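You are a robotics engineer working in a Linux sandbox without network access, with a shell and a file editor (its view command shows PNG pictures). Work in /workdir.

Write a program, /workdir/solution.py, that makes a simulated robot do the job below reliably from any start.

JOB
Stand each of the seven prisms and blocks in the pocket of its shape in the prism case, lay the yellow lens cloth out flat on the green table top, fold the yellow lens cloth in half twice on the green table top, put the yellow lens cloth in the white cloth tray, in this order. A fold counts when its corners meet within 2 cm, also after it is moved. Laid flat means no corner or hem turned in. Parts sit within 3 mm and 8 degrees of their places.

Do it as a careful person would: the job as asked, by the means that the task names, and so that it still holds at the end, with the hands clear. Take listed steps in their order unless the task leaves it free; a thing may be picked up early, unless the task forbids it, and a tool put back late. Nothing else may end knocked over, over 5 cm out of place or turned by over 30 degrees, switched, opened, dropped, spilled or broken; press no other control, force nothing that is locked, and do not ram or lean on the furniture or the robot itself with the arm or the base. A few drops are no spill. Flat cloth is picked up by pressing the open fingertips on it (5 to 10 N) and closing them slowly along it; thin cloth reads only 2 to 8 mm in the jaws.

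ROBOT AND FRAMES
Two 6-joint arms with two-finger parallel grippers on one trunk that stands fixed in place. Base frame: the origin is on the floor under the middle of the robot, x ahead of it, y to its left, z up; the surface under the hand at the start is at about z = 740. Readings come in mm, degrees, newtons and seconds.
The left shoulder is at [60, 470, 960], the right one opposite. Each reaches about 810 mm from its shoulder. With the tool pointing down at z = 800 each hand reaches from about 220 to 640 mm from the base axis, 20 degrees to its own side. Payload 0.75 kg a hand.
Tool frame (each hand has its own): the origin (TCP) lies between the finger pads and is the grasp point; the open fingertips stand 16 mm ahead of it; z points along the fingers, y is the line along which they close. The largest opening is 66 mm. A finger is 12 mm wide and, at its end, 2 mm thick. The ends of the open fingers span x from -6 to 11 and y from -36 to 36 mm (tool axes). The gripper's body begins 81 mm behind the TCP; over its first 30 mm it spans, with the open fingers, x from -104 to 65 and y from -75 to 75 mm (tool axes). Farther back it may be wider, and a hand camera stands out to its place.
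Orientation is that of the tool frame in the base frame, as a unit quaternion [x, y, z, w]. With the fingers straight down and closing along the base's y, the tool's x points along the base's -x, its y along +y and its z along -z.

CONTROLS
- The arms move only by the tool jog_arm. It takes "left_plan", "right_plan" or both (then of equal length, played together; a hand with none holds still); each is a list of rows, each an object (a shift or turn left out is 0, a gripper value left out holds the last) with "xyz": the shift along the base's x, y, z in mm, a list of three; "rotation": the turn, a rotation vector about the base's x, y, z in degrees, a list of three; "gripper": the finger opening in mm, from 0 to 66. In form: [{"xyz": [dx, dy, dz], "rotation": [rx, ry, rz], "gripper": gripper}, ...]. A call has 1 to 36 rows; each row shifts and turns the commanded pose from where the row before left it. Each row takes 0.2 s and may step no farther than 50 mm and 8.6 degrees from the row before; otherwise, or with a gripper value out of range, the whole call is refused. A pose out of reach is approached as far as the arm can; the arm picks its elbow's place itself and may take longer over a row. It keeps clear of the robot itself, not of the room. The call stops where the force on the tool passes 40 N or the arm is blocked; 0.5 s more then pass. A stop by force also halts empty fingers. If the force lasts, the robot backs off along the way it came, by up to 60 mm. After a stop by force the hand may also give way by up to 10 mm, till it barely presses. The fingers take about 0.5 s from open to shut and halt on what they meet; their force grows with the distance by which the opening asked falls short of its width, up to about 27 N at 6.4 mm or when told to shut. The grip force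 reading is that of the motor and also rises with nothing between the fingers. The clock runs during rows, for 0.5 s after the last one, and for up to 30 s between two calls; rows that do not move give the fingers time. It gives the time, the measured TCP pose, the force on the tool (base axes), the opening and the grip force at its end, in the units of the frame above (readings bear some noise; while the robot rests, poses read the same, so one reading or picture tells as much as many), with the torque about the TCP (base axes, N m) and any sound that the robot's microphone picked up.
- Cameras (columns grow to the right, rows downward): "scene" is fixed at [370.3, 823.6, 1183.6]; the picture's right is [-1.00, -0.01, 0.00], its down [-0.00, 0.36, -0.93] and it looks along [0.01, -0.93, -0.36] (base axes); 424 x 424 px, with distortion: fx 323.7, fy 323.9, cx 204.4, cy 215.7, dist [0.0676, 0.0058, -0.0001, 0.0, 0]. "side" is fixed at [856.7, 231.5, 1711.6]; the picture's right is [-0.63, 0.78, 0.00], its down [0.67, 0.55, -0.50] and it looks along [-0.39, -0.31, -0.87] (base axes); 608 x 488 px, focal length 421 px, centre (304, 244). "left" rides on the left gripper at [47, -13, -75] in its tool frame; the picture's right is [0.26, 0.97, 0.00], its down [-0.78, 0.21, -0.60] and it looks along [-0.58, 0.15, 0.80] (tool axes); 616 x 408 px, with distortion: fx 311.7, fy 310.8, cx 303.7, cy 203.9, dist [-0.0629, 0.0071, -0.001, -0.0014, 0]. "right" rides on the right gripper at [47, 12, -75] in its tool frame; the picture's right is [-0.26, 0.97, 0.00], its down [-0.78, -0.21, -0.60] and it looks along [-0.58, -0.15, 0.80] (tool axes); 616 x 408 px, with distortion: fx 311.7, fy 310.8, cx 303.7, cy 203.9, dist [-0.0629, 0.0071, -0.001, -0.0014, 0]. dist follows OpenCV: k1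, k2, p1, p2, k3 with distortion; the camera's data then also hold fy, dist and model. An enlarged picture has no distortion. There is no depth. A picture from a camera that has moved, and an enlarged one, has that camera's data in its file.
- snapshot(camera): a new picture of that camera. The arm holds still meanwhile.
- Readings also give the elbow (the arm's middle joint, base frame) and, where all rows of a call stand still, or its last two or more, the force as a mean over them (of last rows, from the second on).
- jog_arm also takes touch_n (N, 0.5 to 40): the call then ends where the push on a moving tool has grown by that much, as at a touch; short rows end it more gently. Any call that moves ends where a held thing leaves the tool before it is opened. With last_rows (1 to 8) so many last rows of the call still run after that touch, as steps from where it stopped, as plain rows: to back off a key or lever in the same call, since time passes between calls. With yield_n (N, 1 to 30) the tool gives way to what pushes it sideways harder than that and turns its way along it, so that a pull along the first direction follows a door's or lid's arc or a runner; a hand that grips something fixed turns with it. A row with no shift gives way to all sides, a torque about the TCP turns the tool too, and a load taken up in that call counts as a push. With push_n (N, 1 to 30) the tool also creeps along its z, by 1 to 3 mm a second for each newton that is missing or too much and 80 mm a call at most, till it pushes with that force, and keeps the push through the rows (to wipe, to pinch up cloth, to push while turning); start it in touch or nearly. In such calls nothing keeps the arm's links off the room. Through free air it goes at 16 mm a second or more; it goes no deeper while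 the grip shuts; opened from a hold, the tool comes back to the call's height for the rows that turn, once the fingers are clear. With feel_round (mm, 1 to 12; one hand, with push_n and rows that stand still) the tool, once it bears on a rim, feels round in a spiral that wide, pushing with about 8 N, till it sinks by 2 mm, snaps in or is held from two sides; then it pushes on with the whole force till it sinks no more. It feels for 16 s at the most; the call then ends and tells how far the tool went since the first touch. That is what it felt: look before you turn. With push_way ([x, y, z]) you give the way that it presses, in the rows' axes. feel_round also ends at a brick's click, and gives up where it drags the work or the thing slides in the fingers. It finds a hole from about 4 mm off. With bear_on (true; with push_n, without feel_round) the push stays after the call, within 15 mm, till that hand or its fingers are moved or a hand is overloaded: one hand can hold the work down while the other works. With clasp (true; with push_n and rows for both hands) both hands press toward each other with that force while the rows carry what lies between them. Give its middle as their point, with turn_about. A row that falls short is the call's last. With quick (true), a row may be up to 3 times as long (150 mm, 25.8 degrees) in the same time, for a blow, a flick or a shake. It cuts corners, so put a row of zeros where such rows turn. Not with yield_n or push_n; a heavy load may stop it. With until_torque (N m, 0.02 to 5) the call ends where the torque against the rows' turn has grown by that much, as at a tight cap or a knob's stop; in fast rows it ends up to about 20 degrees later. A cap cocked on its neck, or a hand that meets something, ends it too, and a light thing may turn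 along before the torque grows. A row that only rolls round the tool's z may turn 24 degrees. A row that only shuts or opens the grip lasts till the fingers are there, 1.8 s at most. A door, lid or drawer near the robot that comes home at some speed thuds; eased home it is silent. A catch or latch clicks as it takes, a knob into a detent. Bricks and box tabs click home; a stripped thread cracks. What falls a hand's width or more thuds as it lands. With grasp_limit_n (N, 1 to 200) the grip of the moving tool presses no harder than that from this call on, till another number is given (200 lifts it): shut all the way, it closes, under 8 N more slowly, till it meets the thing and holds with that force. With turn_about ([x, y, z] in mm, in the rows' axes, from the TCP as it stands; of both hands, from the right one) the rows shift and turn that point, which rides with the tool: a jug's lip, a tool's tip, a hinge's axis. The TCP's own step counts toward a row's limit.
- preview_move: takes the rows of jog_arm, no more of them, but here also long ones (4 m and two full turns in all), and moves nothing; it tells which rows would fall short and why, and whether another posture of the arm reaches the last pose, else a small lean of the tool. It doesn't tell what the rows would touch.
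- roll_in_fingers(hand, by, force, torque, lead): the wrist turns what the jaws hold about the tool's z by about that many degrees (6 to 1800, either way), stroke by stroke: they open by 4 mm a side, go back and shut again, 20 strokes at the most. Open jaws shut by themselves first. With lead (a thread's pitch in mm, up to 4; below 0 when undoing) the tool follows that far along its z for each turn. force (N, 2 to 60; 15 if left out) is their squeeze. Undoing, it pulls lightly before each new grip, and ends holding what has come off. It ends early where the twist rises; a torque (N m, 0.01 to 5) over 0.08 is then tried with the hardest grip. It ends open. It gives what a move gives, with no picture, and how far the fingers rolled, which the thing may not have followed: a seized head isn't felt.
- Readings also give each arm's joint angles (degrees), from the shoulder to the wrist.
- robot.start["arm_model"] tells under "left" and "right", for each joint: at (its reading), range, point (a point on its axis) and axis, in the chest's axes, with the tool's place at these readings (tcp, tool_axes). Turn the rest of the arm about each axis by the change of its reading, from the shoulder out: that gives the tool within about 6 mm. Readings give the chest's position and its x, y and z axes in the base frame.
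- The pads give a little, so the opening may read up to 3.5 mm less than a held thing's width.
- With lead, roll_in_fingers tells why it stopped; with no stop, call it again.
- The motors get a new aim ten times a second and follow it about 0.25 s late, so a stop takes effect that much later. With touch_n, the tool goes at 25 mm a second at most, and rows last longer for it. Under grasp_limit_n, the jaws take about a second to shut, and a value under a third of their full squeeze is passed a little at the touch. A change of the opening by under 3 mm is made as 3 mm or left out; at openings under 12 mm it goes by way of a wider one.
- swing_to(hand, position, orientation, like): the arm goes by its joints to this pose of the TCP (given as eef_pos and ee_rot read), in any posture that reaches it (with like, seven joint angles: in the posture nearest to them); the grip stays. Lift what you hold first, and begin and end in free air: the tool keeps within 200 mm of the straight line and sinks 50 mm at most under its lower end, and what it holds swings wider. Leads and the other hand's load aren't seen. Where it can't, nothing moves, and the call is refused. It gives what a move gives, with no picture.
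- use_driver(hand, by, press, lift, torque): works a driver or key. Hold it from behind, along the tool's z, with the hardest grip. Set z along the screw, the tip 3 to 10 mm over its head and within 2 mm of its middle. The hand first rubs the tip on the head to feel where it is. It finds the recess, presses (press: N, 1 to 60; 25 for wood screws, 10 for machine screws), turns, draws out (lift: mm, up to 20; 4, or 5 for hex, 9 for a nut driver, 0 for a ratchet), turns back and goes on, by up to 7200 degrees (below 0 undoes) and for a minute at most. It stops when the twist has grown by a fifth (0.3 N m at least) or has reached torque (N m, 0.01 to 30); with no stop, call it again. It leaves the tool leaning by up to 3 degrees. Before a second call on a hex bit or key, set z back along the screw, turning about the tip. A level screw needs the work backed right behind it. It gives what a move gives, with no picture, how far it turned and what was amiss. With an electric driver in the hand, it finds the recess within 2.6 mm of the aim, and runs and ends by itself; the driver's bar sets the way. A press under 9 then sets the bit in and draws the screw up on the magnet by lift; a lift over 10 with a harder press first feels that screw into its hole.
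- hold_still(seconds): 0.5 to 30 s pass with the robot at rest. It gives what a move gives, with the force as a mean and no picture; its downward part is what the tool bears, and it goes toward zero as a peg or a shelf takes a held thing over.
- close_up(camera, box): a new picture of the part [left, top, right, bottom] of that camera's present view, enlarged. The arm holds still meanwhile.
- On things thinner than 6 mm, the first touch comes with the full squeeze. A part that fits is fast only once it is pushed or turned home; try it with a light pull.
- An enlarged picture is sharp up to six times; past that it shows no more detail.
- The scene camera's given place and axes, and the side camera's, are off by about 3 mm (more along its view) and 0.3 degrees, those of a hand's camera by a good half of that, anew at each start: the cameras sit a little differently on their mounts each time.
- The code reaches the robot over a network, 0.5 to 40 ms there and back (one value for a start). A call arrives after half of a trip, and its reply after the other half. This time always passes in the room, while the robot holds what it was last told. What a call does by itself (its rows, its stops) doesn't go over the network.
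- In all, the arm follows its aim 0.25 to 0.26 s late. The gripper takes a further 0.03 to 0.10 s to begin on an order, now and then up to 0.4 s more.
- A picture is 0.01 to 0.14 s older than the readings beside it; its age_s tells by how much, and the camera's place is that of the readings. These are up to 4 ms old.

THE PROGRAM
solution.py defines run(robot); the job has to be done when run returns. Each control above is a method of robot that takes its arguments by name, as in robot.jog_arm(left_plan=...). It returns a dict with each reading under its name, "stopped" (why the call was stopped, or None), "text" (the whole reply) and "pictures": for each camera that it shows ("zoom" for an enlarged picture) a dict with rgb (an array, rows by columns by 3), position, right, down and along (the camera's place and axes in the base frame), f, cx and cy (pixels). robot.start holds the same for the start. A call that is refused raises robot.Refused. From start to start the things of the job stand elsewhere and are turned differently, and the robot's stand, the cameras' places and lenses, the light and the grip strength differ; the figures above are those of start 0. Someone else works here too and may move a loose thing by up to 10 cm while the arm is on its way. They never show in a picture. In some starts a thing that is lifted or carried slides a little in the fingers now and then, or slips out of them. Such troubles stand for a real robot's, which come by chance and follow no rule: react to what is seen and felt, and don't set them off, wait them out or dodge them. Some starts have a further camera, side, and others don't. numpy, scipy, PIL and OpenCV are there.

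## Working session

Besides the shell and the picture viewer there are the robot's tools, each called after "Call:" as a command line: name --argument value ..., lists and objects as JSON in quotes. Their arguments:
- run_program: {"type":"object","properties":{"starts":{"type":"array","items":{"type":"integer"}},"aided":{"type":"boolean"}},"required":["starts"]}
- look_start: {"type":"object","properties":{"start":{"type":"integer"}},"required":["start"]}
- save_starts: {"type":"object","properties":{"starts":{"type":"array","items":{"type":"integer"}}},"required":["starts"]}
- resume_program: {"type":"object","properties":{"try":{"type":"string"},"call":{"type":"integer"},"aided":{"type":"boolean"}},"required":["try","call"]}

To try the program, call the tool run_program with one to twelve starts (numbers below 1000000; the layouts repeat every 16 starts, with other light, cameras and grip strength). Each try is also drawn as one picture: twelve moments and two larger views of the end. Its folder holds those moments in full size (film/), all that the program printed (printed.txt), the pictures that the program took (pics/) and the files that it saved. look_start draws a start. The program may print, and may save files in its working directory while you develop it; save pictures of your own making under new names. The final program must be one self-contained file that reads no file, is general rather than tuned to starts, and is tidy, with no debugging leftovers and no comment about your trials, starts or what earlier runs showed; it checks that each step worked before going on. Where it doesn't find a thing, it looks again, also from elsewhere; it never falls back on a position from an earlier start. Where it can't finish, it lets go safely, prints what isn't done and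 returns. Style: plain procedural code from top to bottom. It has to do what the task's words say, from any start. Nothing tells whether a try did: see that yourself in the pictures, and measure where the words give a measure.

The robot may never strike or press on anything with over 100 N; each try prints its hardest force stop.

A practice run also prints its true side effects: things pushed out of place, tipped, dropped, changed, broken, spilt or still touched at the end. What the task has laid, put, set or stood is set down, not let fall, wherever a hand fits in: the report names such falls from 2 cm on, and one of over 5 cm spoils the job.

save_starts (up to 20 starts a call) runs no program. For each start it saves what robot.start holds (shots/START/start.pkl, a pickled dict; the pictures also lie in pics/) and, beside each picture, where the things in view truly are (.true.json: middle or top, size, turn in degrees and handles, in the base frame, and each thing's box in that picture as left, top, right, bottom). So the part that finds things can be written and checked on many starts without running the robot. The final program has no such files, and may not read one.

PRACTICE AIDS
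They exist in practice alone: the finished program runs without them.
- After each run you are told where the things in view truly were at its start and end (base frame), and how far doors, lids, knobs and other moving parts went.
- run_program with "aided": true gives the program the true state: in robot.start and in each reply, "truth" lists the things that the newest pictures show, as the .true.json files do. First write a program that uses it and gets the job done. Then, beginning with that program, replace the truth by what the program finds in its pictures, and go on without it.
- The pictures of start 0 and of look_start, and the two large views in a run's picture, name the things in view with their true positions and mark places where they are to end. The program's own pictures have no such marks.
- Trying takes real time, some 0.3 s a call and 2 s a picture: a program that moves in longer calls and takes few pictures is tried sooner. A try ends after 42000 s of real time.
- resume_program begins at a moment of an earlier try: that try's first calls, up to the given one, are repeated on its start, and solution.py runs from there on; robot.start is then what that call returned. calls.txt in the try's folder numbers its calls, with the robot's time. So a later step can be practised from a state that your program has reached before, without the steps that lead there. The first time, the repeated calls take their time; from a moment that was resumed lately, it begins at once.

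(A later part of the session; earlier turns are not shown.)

```bash
cd /workdir; wc -l src/*.py dev/lr.py dev/cf.py dev/cl.py dev/mid.py dev/hooks.py dev/trace.py; cat src/10_arm.py src/20_move.py
```

```text
   204 src/10_arm.py
   192 src/20_move.py
   133 src/30_see.py
   171 src/40_case.py
    76 src/45_calibrate.py
   209 src/50_prisms.py
   449 src/60_handle.py
   195 src/70_cloth.py
   395 src/80_fold.py
   141 src/85_spread.py
    14 src/90_start.py
   184 dev/lr.py
    33 dev/cf.py
    54 dev/cl.py
    65 dev/mid.py
    50 dev/hooks.py
    20 dev/trace.py
  2585 total
"""Stand seven prisms in their case, then spread a lens cloth, fold it twice and put it in its tray.

All lengths are in mm and all angles in degrees. A pose is a pair (position, rotation matrix).
"""
import itertools

import cv2
import numpy as np
from scipy import ndimage
from scipy.optimize import least_squares, linear_sum_assignment
from scipy.spatial import cKDTree
from scipy.spatial.transform import Rotation

HANDS = ("left", "right")
TABLE_Z = 740.0
UP = np.array([0.0, 0.0, 1.0])

# What the program knows at the moment: the robot, its last readings, and a record for each arm.
world = {}


# ---------------------------------------------------------------- geometry

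def unit(v):
    v = np.asarray(v, float)
    return v / (np.linalg.norm(v, axis=-1, keepdims=True) + 1e-12)


def turn(axis, angle):
    """Rotation matrix about the base axis 0, 1 or 2."""
    c, s = np.cos(np.radians(angle)), np.sin(np.radians(angle))
    i, j = (axis + 1) % 3, (axis + 2) % 3
    R = np.eye(3)
    R[i, i] = R[j, j] = c
    R[j, i], R[i, j] = s, -s
    return R


def to_matrix(rotvec):
    return cv2.Rodrigues(np.radians(np.asarray(rotvec, float)))[0]


def to_rotvec(R):
    return Rotation.from_matrix(R).as_rotvec(degrees=True)


def heading(v):
    return float(np.degrees(np.arctan2(v[1], v[0])))


def bearing(angle):
    return np.array([np.cos(np.radians(angle)), np.sin(np.radians(angle)), 0.0])


def wrap(angle, period=360.0):
    return (angle + period / 2) % period - period / 2


def lifted(xy, z):
    return np.array([xy[0], xy[1], z], float)


def pointing(yaw, lean=0.0):
    """Fingers down, leaning by `lean` toward the heading `yaw`, and closing across that heading."""
    return turn(2, yaw) @ turn(1, 180.0 - lean)


def compose(a, b):
    return a[0] + a[1] @ b[0], a[1] @ b[1]


def inverse(a):
    return -a[1].T @ a[0], a[1].T


def apply(pose, points):
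    return np.asarray(points, float) @ pose[1].T + pose[0]


def blend(a, b, t):
    return a[0] + t * (b[0] - a[0]), to_matrix(t * to_rotvec(b[1] @ a[1].T)) @ a[1]


def gap(a, b):
    """Distance and angle between two poses."""
    return float(np.linalg.norm(a[0] - b[0])), float(np.linalg.norm(to_rotvec(a[1] @ b[1].T)))


# ---------------------------------------------------------------- the arms' kinematics

UPPER_ARM, ELBOW_SET, FOREARM, HAND_LENGTH = 305.9, 11.22, 299.9, 199.8
JOINTS = [0, 1, 3, 4, 5, 6]
JOINT_LOW = np.array([-175.0, -104.0, 25.0, -175.0, -105.0, -175.0])
JOINT_HIGH = np.array([175.0, 70.0, 178.0, 175.0, 126.0, 175.0])
SENSE = {"left": np.array([-1, 1, 1, -1, 1, -1.0]), "right": np.ones(6)}
TOOL_AXES = turn(1, 90.0)


def chain(hand, q):
    """Tool pose, elbow and wrist of the ideal arm at the joint angles q."""
    q = q * SENSE[hand]
    waist = turn(2, q[0])
    elbow = world[hand]["shoulder"] + waist @ turn(1, q[1] + ELBOW_SET)[:, 2] * UPPER_ARM
    forearm = waist @ turn(1, q[1] + q[2] - 90.0)
    wrist = elbow + forearm[:, 0] * FOREARM
    R = forearm @ turn(0, q[3]) @ turn(1, q[4]) @ turn(0, q[5]) @ TOOL_AXES
    return (wrist + R[:, 2] * HAND_LENGTH, R), elbow, wrist


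def ideal_joints(hand, pose, near):
    """Joint angles of the ideal arm for a pose, with the wrist's posture nearest to `near`; None beyond reach."""
    d = pose[0] - pose[1][:, 2] * HAND_LENGTH - world[hand]["shoulder"]
    span, rise = np.linalg.norm(d), np.degrees(np.arctan2(d[2], np.hypot(d[0], d[1])))
    if not 60.0 < span < UPPER_ARM + FOREARM - 0.5:
        return None
    at_shoulder = np.degrees(np.arccos((UPPER_ARM ** 2 + span ** 2 - FOREARM ** 2) / (2 * UPPER_ARM * span)))
    at_wrist = np.degrees(np.arccos((FOREARM ** 2 + span ** 2 - UPPER_ARM ** 2) / (2 * FOREARM * span)))
    waist, shoulder, pitch = heading(d), 90.0 - rise - at_shoulder - ELBOW_SET, at_wrist - rise
    W = (turn(2, waist) @ turn(1, pitch)).T @ pose[1] @ TOOL_AXES.T
    bend = np.degrees(np.arccos(np.clip(W[0, 0], -1, 1)))
    roll, spin = heading([-W[2, 0], W[1, 0]]), heading([W[0, 2], W[0, 1]])
    options = [np.array([waist, shoulder, pitch + 90.0 - shoulder, *w]) * SENSE[hand]
               for w in ((roll, bend, spin), (wrap(roll + 180.0), -bend, wrap(spin + 180.0)))]
    return min(options, key=lambda q: np.abs(q - near)[3:5].sum())


def gravity_load(hand, q):
    """Rough torque of the arm's weight on each joint, in N m."""
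    (_, R), elbow, wrist = chain(hand, q)
    shoulder, waist = world[hand]["shoulder"], q[0] * SENSE[hand][0]
    out, along = bearing(waist), unit(wrist - elbow)
    hand_centre = wrist + 90.0 * R[:, 2] - 15.0 * R[:, 0]
    moment = np.cross(hand_centre - wrist, -UP) * 0.009
    pitch_axis = to_matrix(along * q[3] * SENSE[hand][3]) @ bearing(waist + 90.0)
    at_elbow = ((hand_centre - elbow) * 0.009 + (wrist - elbow) * 0.0035) @ out
    at_shoulder = at_elbow + (elbow - shoulder) @ out * 0.020
    return np.array([0.0, at_shoulder, at_elbow, moment @ along, moment @ pitch_axis, moment @ R[:, 2]]) * SENSE[hand]


# The calibration of an arm: joint zeros, joint flex, shift and tilt of its foot, shift and tilt of its camera.
ZEROS, FLEX, FOOT_SHIFT, FOOT_TILT, LENS_SHIFT, LENS_TILT = (
    slice(0, 6), slice(6, 12), slice(12, 15), slice(15, 18), slice(18, 21), slice(21, 24))
CALIBRATION_SPREAD = np.array([1.0, 0.8, 0.8, 3.0, 2.0, 3.0] + [0.01, 0.06, 0.1, 0.5, 0.5, 0.01]
                              + [1.0] * 3 + [0.3] * 3 + [2.0] * 3 + [0.2] * 3)


def foot_pose(hand, calibration):
    R, shoulder = to_matrix(calibration[FOOT_TILT]), world[hand]["shoulder"]
    return shoulder - R @ shoulder + calibration[FOOT_SHIFT], R


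def tool_at(hand, q, calibration=None, load=None):
    """Where the tool truly is when the joints read q."""
    c = world[hand]["calibration"] if calibration is None else calibration
    load = gravity_load(hand, q) if load is None else load
    return compose(foot_pose(hand, c), chain(hand, q + c[ZEROS] + c[FLEX] * load)[0])


def camera_mount(hand, calibration=None):
    c = world[hand]["calibration"] if calibration is None else calibration
    position, R = world[hand]["mount"]
    return position + c[LENS_SHIFT], to_matrix(c[LENS_TILT]) @ R


def joints_for(hand, pose, near=None, margin=2.0):
    """Joint readings that truly bring the tool to a pose; None if it is out of reach."""
    c = world[hand]["calibration"]
    near = world[hand]["q"] if near is None else near
    q = ideal_joints(hand, compose(inverse(foot_pose(hand, c)), pose), near + c[ZEROS])
    if q is None:
        return None
    q = q - c[ZEROS] - c[FLEX] * gravity_load(hand, q - c[ZEROS])
    room = np.array([1.0, 1.0, 4.0, 3.0, 2.0, 3.0]) * margin
    return q if np.all((q > JOINT_LOW + room) & (q < JOINT_HIGH - room)) else None


def posture_for(hand, pose, margin=2.0):
    """Joints for a pose with the wrist bent the usual way and clear of its straight position; else None."""
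    q = joints_for(hand, pose, np.array([0.0, 0.0, 0.0, 0.0, 90.0, 0.0]), margin)
    return q if q is not None and q[4] > 14.0 and abs(q[3]) < 110.0 else None


def tool(hand):
    return tool_at(hand, world[hand]["q"])


def opening(hand):
    return world["readings"][hand + "_opening"]


def read_joints(hand, readings):
    """Joint angles, sharpened with the finer readings of the elbow and the tool."""
    q = np.array(readings[hand + "_joint angles"], float)[JOINTS]
    R = Rotation.from_quat(readings[hand + "_ee_rot"]).as_matrix()

    def misfit(x):
        (position, axes), elbow, _ = chain(hand, x)
        twist = axes @ R.T
        return np.r_[(x - q) / 0.04, (position - readings[hand + "_eef_pos"]) / 0.15,
                     (elbow - readings[hand + "_elbow"]) / 0.2, (twist - twist.T)[[2, 0, 1], [1, 2, 0]] / 0.0016]

    r = misfit(q)
    slope = np.array([(misfit(q + 0.01 * e) - r) / 0.01 for e in np.eye(6)]).T
    return q - np.linalg.lstsq(slope, r, rcond=None)[0]


# ---------------------------------------------------------------- moving the arms

# A joint rests short of its command: its weight sags it, and friction holds it anywhere in a band.
# An arm's "slack" tells where in that band each joint is, from -1 to 1.
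SAG = np.array([0.0, 0.17, 0.125, 0.5, 0.6, 0.0])
BAND = np.array([0.15, 0.50, 0.48, 0.12, 0.20, 0.15])
BAND_PER_LOAD = np.array([0.0, 0.09, 0.0, 0.0, 0.0, 0.0])


def friction_band(hand, q):
    return BAND + BAND_PER_LOAD * np.abs(gravity_load(hand, q))


def command_for(hand, q, slack):
    return q - SAG * gravity_load(hand, q) + slack * friction_band(hand, q)


def take_readings(reply, commands=None):
    """Note a reply; `commands` holds the last joint command of each hand that was moved."""
    world["readings"] = reply
    for hand in HANDS:
        arm = world[hand]
        q = read_joints(hand, reply)
        if commands and hand in commands:
            command = q if reply["stopped"] else commands[hand]
            slack = (command - command_for(hand, q, 0.0)) / friction_band(hand, q)
            arm["slack"] = np.clip(slack, -1.0, 1.0)
        arm["q"] = q
    return reply


def rows_along(hand, path):
    """The rows that lead the joints through `path`, and the last joint command."""
    arm = world[hand]
    q, slack = arm["q"], arm["slack"]
    command = command_for(hand, q, slack)
    pose, rows = chain(hand, command)[0], []
    for target in path:
        moving = np.abs(target - q) > 0.03
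        slack, q = np.where(moving, np.sign(target - q), slack), np.where(moving, target, q)
        command = command_for(hand, target, slack)
        ahead = chain(hand, command)[0]
        rows.append({"xyz": ahead[0] - pose[0], "rotation": to_rotvec(ahead[1] @ pose[1].T)})
        pose = ahead
    return rows, command


def within_row_limits(rows):
    """Carry what exceeds a row's limits over to the next row."""
    shift, twist, result = np.zeros(3), np.eye(3), []
    for row in rows:
        shift, twist = shift + row["xyz"], to_matrix(row["rotation"]) @ twist
        step = shift * min(1.0, 49.0 / (np.linalg.norm(shift) + 1e-9))
        rotvec = to_rotvec(twist)
        rotvec *= min(1.0, 8.5 / (np.linalg.norm(rotvec) + 1e-9))
        shift, twist = shift - step, twist @ to_matrix(-rotvec)
        result.append(dict(row, xyz=step.tolist(), rotation=rotvec.tolist()))
    return result


def follow(paths, grips=None, **options):
    """Lead one or both hands through joint paths of equal length; `grips` gives openings row by row."""
    count = len(next(iter(paths.values())))
    for first in range(0, count, 36):
        plans, commands = {}, {}
        for hand, path in paths.items():
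            rows, commands[hand] = rows_along(hand, path[first:first + 36])
            for row, grip in zip(rows, (grips or {}).get(hand, [])[first:first + 36]):
                row["gripper"] = float(np.clip(grip, 0.0, 66.0))
            plans[hand + "_plan"] = within_row_limits(rows)
        reply = take_readings(world["robot"].jog_arm(**plans, **options), commands)
        if reply["stopped"]:
            return False
    return True


def pace(tracks, speed):
    """Rows for dense joint tracks of equal length: at most `speed` mm a row, easing in and out."""
    effort = 0.0
    for hand, track in tracks.items():
        poses = [chain(hand, q)[0] for q in track]
        steps = np.array([gap(a, b) for a, b in zip(poses, poses[1:])])
        swing = np.abs(np.diff(track, axis=0)).max(axis=1)
        effort = np.maximum(effort, np.max([steps[:, 0] / speed, steps[:, 1] / 7.0, swing / 12.0], axis=0))
    marks = np.r_[0.0, np.cumsum(effort + 1e-9)]
    count = int(np.ceil(marks[-1])) + (2 if marks[-1] > 1.0 else 1 if marks[-1] > 0.3 else 0)
    weights = np.minimum(np.minimum(np.arange(1, count + 1) / 2.0, np.arange(count, 0, -1) / 2.5), 1.0)
    at = np.cumsum(weights) / weights.sum() * marks[-1]
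    return {hand: np.array([np.interp(at, marks, joint) for joint in np.array(track).T]).T
            for hand, track in tracks.items()}


def straight_track(hand, poses, q=None, steps=8):
    """Joints along straight lines through `poses`, from q on; None where the arm cannot follow them."""
    track = [world[hand]["q"] if q is None else q]
    for goal in poses:
        origin = tool_at(hand, track[-1])
        for t in np.arange(1, steps + 1) / steps:
            ahead = joints_for(hand, blend(origin, goal, t), track[-1], margin=0.5)
            if ahead is None or np.abs(ahead - track[-1]).max() > 60.0:
                return None
            track.append(ahead)
    return np.array(track)


def move(goals, speed=30.0, grips=None, **options):
    """Move hands in straight lines through their lists of poses. Tells whether they got through."""
    tracks = {hand: straight_track(hand, poses) for hand, poses in goals.items()}
    if any(track is None for track in tracks.values()):
        return False
    return follow(pace(tracks, speed), {hand: [grip] for hand, grip in (grips or {}).items()}, **options)


def settle(goals, tolerance=1.0, tries=3):
    """Bring hands to their poses, correcting until they are within `tolerance`."""
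    for _ in range(tries):
        off = {hand: [pose] for hand, pose in goals.items()
               if np.max(np.array(gap(tool(hand), pose)) / [1.0, 0.6]) > tolerance}
        if not off or not move(off, speed=15.0):
            break
    return all(gap(tool(hand), pose)[0] < 3.0 * tolerance for hand, pose in goals.items())


def set_grips(grips, rows=1, **options):
    """Open or shut fingers, evenly over some rows, with the arms at rest."""
    plans = {hand + "_plan": [{"gripper": float(np.clip(g, 0.0, 66.0))}
                              for g in np.linspace(opening(hand), grip, rows + 1)[1:]]
             for hand, grip in grips.items()}
    return take_readings(world["robot"].jog_arm(**plans, **options))


# A finger's sections in the tool frame: z, least and greatest x, and its inner and outer y from the pad.
FINGER = np.array([[-75.0, -25, 23, 5, 28], [-51, -36, 27, 4, 28], [-34, -29, 13, 3, 24], [16, -7, 5.5, 0, 2.5]])
# The rest of the hand as boxes (middle and half size): rail, camera, housing and wrist.
BODY = np.array([[[0, 0, -95], [33, 77, 16]], [[42, 0, -89], [23, 25, 11]],
                 [[-75, 0, -118], [40, 27, 22]], [[0, 0, -175], [42, 45, 65]]], float)


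def box_corners(centre, half):
    return np.asarray(centre, float) + np.array(list(itertools.product((-1, 1), repeat=3))) * half


def finger_corners(section, gape, side):
    z, x_low, x_high, y_in, y_out = section
    return np.array([[x, side * (gape / 2 + y), z] for x in (x_low, x_high) for y in (y_in, y_out)])


BODY_CORNERS = np.concatenate([box_corners(*box) for box in BODY])


def lowest_point(pose, gape=66.0, load=()):
    """Height of the lowest point of the hand and of the points `load` (tool frame) that it carries."""
    fingers = [finger_corners(section, gape, side) for section in FINGER for side in (-1, 1)]
    return apply(pose, np.concatenate([BODY_CORNERS, *fingers, np.reshape(load, (-1, 3))]))[:, 2].min()


def clearance(pose, gape, points):
    """Distance from the hand, with the space between its fingers, to the nearest of some points."""
    local = apply(inverse(pose), np.reshape(points, (-1, 3)))
    x, y, z = local.T
    x_low, x_high, _, y_out = (np.interp(z, FINGER[:, 0], column) for column in FINGER[:, 1:].T)
    beyond = [np.c_[np.maximum(x_low - x, x - x_high), np.abs(y) - gape / 2 - y_out, np.abs(z + 30.0) - 46.0]]
    beyond += [np.abs(local - middle) - half for middle, half in BODY]
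    return min(np.linalg.norm(part.clip(0), axis=1).min(initial=np.inf) for part in beyond)


def swing_track(hand, goal, floor, load):
    """Joints from here to the joints `goal`, arched to keep the hand above `floor`; a load is kept at that height."""
    track = np.linspace(world[hand]["q"], goal, 25)
    ends = [lowest_point(tool_at(hand, q), load=load) for q in track[[0, -1]]]
    for k, way in enumerate(track[1:-1], 1):
        least = min(floor, ends[0] + 25.0 * k, ends[1] + 25.0 * (24 - k))
        most = max(floor, ends[0] - 10.0 * k, ends[1] - 10.0 * (24 - k)) if len(load) else np.inf
        for _ in range(6):
            pose = tool_at(hand, way)
            height = lowest_point(pose, load=load)
            lack = np.clip(height, least, most) - height
            if abs(lack) < 1.0:
                break
            way[1] -= np.degrees(lack / max(np.linalg.norm((pose[0] - world[hand]["shoulder"])[:2]), 250.0))
    return track


def swing(hand, goal, floor=TABLE_Z + 70.0, speed=45.0, grip=None, load=()):
    """Take a hand through free air to the joints `goal`. Tells whether it arrived."""
    for _ in range(2):
        follow(pace({hand: swing_track(hand, goal, floor, load)}, speed), None if grip is None else {hand: [grip]})
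        if gap(tool(hand), tool_at(hand, goal))[0] < 15.0 and np.abs(world[hand]["q"] - goal).max() < 25.0:
            return True
    return False
```

```bash
cd /workdir; cat src/70_cloth.py
```

```text
# ---------------------------------------------------------------- seeing the cloth and the tray

CLOTH_SIDE, TRAY_SIDE, TRAY_HEIGHT = 290.0, 210.0, 25.0
MAP_STEP = 2.0
MAP = grid_on((150, -800), (950, 600), MAP_STEP, TABLE_Z + 1.5)
SQUARE = np.array([[1.0, 1], [-1, 1], [-1, -1], [1, -1]]) / 2


def cloth_mask(view):
    r, g, b = np.moveaxis(cv2.GaussianBlur(view["rgb"], (0, 0), 0.6) + 4.0, -1, 0).clip(1.0)
    return (r * g > 3.0 * b * b) & (r > 0.9 * g) & (r < 1.55 * g) & (g > 35)


def largest_patch(mask):
    labels = ndimage.label(mask)[0]
    return ndimage.binary_fill_holes(labels == 1 + np.bincount(labels.ravel(), minlength=2)[1:].argmax())


def depth_in(region):
    """How far each cell of the map lies inside a region; below zero outside it."""
    inner, outer = (cv2.distanceTransform(part.astype(np.uint8), cv2.DIST_L2, 5) for part in (region, ~region))
    return (inner - outer - np.where(region, 0.5, -0.5)).clip(-500, 500) * MAP_STEP


def map_at(values, points):
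    cells = (np.asarray(points, float)[..., :2] - MAP[0, 0, :2]) / MAP_STEP
    return ndimage.map_coordinates(values, [cells[..., 1], cells[..., 0]], order=1, mode="nearest")


def region_of(polygon):
    cells = (np.asarray(polygon)[:, :2] - MAP[0, 0, :2]) / MAP_STEP * 16
    return cv2.fillPoly(np.zeros(MAP.shape[:2], np.uint8), [cells.round().astype(np.int32)], 1, shift=4) > 0


def outline_of(region):
    """Points round a region of the map, counter-clockwise and 2 mm apart."""
    contours = cv2.findContours(region.astype(np.uint8), cv2.RETR_EXTERNAL, cv2.CHAIN_APPROX_NONE)[0]
    line = max(contours, key=len)[::-1, 0] * MAP_STEP + MAP[0, 0, :2]
    line = ndimage.gaussian_filter1d(line, 0.8, axis=0, mode="wrap")
    line = np.r_[line, line[:1]]
    marks = np.r_[0.0, np.cumsum(np.linalg.norm(np.diff(line, axis=0), axis=1))]
    return np.array([np.interp(np.arange(0.0, marks[-1] - 1.0, 2.0), marks, axis) for axis in line.T]).T


def rectangle(place, length, width):
    """The corners of a level rectangle round a pose, counter-clockwise from its far left one."""
    return apply(place, np.c_[SQUARE * [length, width], np.zeros(4)])


def swing_all(goals, floor=TABLE_Z + 70.0, grip=66.0):
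    """Take hands through free air to their joints, together."""
    tracks = {hand: swing_track(hand, q, floor, ()) for hand, q in goals.items()}
    follow(pace(tracks, 45.0), {hand: [grip] for hand in goals})
    return all(gap(tool(hand), tool_at(hand, q))[0] < 15.0 or swing(hand, q, floor) for hand, q in goals.items())


def rest(hand):
    return posture_for(hand, (world[hand]["shoulder"] + [280.0, 0.0, 60.0], pointing(0.0, 15.0)))


def watch(spot, distance=510.0):
    """Pictures of a spot of the table from high above, taken by the hands that are near enough."""
    target, goals = lifted(spot, TABLE_Z), {}
    reach = {hand: np.linalg.norm((target - world[hand]["shoulder"])[:2]) for hand in HANDS}
    near = [hand for hand in HANDS if reach[hand] <= max(770.0, min(reach.values()))]
    for hand in near:
        outward = heading(target - world[hand]["shoulder"])
        options = (viewpoint(hand, target, share * distance, sight_line(outward, tilt), (305, 95 + 50 * len(near)), outward)
                   for share, tilt in ((1.0, 18.0), (0.9, 5.0), (0.85, -8.0), (0.75, -15.0)))
        goals[hand] = next((q for q in options if q is not None), None)
    near = [hand for hand in near if goals[hand] is not None]
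    swing_all({hand: goals[hand] if hand in near else rest(hand) for hand in HANDS})
    return [look(hand) for hand in near]


def chart(views):
    """Maps of the cloth, of the bare table and of all that the views show."""
    yellow, seen = share_seen(views, [cloth_mask(view) for view in views], MAP)
    green = share_seen(views, [table_and_glass(view)[0] for view in views], MAP)[0]
    return largest_patch(yellow > np.maximum(0.3, 1.1 * green)), green > 0.3, seen > 0.5


def see_cloth():
    """The cloth's outline, from as many views as it takes to see all of it; None if it is nowhere on the table."""
    views, spot, outline = [], world["cloth"], None
    elsewhere = [(450, -50), (520, -380), (520, 250), (680, -250), (420, -600), (420, 550)]
    for _ in range(7):
        views += watch(spot)
        cloth, _, seen = chart(views)
        if cloth.sum() * MAP_STEP ** 2 < 5000.0:
            spot = elsewhere[0]
            elsewhere = elsewhere[1:] + [spot]
            continue
        outline, world["cloth"] = outline_of(cloth), MAP[cloth].mean(axis=0)
        cut = outline[map_at(depth_in(seen), outline) < 3.0]
        if len(cut) < 3:
            break
        spot = cut[np.linalg.norm(cut - spot[:2], axis=1).argmax()]
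    return outline


def area_of(outline):
    return cv2.contourArea(outline.astype(np.float32))


def four_corners(outline, out):
    """An outline's corners as a rectangle's, counter-clockwise from the far left one as seen along the heading `out`."""
    yaw = out + wrap(cv2.minAreaRect(outline.astype(np.float32))[2] - out, 90.0)
    return [{"at": outline[(outline @ bearing(yaw + angle)[:2]).argmax()], "inward": yaw + angle + 180.0, "angle": 90.0}
            for angle in (45.0, 135.0, 225.0, 315.0)]


def shape_of(outline, corners):
    """The lengths of the left, near, right and far side between four corners, and how far the outline strays from them."""
    points = np.array([corner["at"] for corner in corners])
    stray = max(abs(cv2.pointPolygonTest(points.astype(np.float32), point, True)) for point in outline.tolist())
    return np.linalg.norm(np.roll(points, -1, axis=0) - points, axis=1), stray


def quadrangle(outline, out):
    """Where straight lines along an outline's four sides meet, counter-clockwise from the far left as seen along `out`."""
    ends, lines = np.array([corner["at"] for corner in four_corners(outline, out)]), []
    for first, last in zip(ends, np.roll(ends, -1, axis=0)):
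        length, along = np.linalg.norm(last - first), unit(last - first)
        x, y = np.array([along, [-along[1], along[0]]]) @ (outline - (first + last) / 2).T
        own = (np.abs(x) < 0.5 * length - 14.0) & (np.abs(y) < 35.0)
        dx, dy, *point = cv2.fitLine((outline[own] if own.sum() > 5 else np.array([first, last])).astype(np.float32),
                                     cv2.DIST_HUBER, 1.5, 0.01, 0.01).ravel()
        lines.append([-dy, dx, dy * point[0] - dx * point[1]])
    meetings = np.cross(np.roll(lines, 1, axis=0), lines)
    return meetings[:, :2] / (meetings[:, 2:] + 1e-9)


def on_side(quad, side, share=0.5):
    """A spot on the left, near, right or far side (0 to 3) of a quadrangle, described like a corner."""
    first, last = quad[side], quad[(side + 1) % 4]
    return {"at": first + share * (last - first), "inward": heading(last - first) + 90.0, "angle": 180.0, "square": True}


def find_tray(views):
    """The pose of the tray's floor, by matching a white square on the green; None if the views do not show it."""
    greens = [table_and_glass(view)[0] for view in views]
    whites = [(view["rgb"].min(axis=2) > 85) & ~green & ~cloth_mask(view) for view, green in zip(views, greens)]
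    white, green = (share_seen(views, masks, MAP + (TRAY_HEIGHT - 4.0) * UP)[0] for masks in (whites, greens))
    evidence, half, best = np.float32(white * (MAP[..., 0] > 200.0) - green), 90, (0.0, None)
    for yaw in np.arange(-45.0, 45.0, 1.5):
        pattern = np.zeros((2 * half + 1, 2 * half + 1), np.float32)
        for side, value in ((TRAY_SIDE + 40.0, -1.0), (TRAY_SIDE, 1.0), (TRAY_SIDE - 70.0, 0.3)):
            corners = (SQUARE @ turn(2, yaw)[:2, :2].T * side / MAP_STEP + half) * 16
            cv2.fillPoly(pattern, [corners.round().astype(np.int32)], value, shift=4)
        _, score, _, (x, y) = cv2.minMaxLoc(cv2.filter2D(evidence, -1, pattern / np.abs(pattern).sum()))
        if score > best[0]:
            best = (score, (lifted(MAP[y, x], TABLE_Z + 3.0), turn(2, yaw)))
    return best[1] if best[0] > 0.4 else None


def corners_along(outline):
    """The convex corners of an outline, each with its place, inward bisector and angle."""
    def angles(reach):
        ahead, behind = np.roll(outline, -reach, axis=0) - outline, np.roll(outline, reach, axis=0) - outline
        return np.degrees(np.arctan2(behind[:, 1], behind[:, 0]) - np.arctan2(ahead[:, 1], ahead[:, 0])) % 360, ahead

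    wide, ahead = angles(14)
    fine = angles(6)[0]
    blunt = wide + fine
    peaks = np.flatnonzero((blunt == ndimage.minimum_filter1d(blunt, 21, mode="wrap")) & (wide < 150))
    return [{"at": outline[k], "inward": heading(ahead[k]) + wide[k] / 2, "angle": wide[k],
             "doubt": abs(wide[k] - 92.0) + 0.7 * abs(fine[k] - 98.0)} for k in peaks]


def in_the_way(corners):
    """How far the tray has to go to the right, along its own side, to leave room for a cloth with these corners."""
    return (-(corners - world["tray"][0]) @ world["tray"][1][:, 1]).max(axis=-1) + TRAY_SIDE / 2 + 28.0


def choose_place(length, width, nearest_x=250.0):
    """The pose at which a rectangle of cloth has room, within reach of both hands; the tray may have to give way."""
    room = depth_in(world["free"] | (MAP[..., 1] < world["tray"][0][1] + 160.0) & (MAP[..., 0] > 235.0))
    clear = depth_in(~region_of(rectangle(world["case"], *2 * CASE_HALF[:2])))
    middles, best = grid_on((380, -250), (520, 200), 5.0, TABLE_Z).reshape(-1, 1, 3), (np.inf, None)
    for yaw in range(-30, 31, 5):
        corners = rectangle((np.zeros(3), turn(2, yaw)), length, width)
        rim = middles + along_outline(corners[:, :2], 20.0, 0.0)[0]
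        nearest, push = map_at(clear, rim).min(axis=1), in_the_way(middles + corners)
        cost = 2.0 * (18.0 - map_at(room, rim).min(axis=1)).clip(0) + 0.4 * abs(yaw)
        cost += 3.0 * (25.0 - nearest).clip(0) + 0.4 * (55.0 - nearest).clip(0)
        cost += 0.3 * (20.0 - map_at(clear, rim + 60.0 * bearing(yaw)).min(axis=1)).clip(0)
        cost += 3.0 * (nearest_x - rim[..., 0].min(axis=1)).clip(0) + np.where(push > 0, 12.0 + 0.1 * push, 0.0)
        for hand, own in zip(HANDS, (corners[:2], corners[2:])):
            reach = np.linalg.norm((middles + own - world[hand]["shoulder"])[..., :2], axis=2).max(axis=1)
            cost += 0.1 * (reach - 560.0).clip(0) + 0.4 * (reach - 670.0).clip(0) + 10.0 * (reach - 715.0).clip(0)
        best = min(best, (cost.min(), (middles[cost.argmin(), 0], turn(2, yaw))), key=lambda option: option[0])
    return best[1]
```

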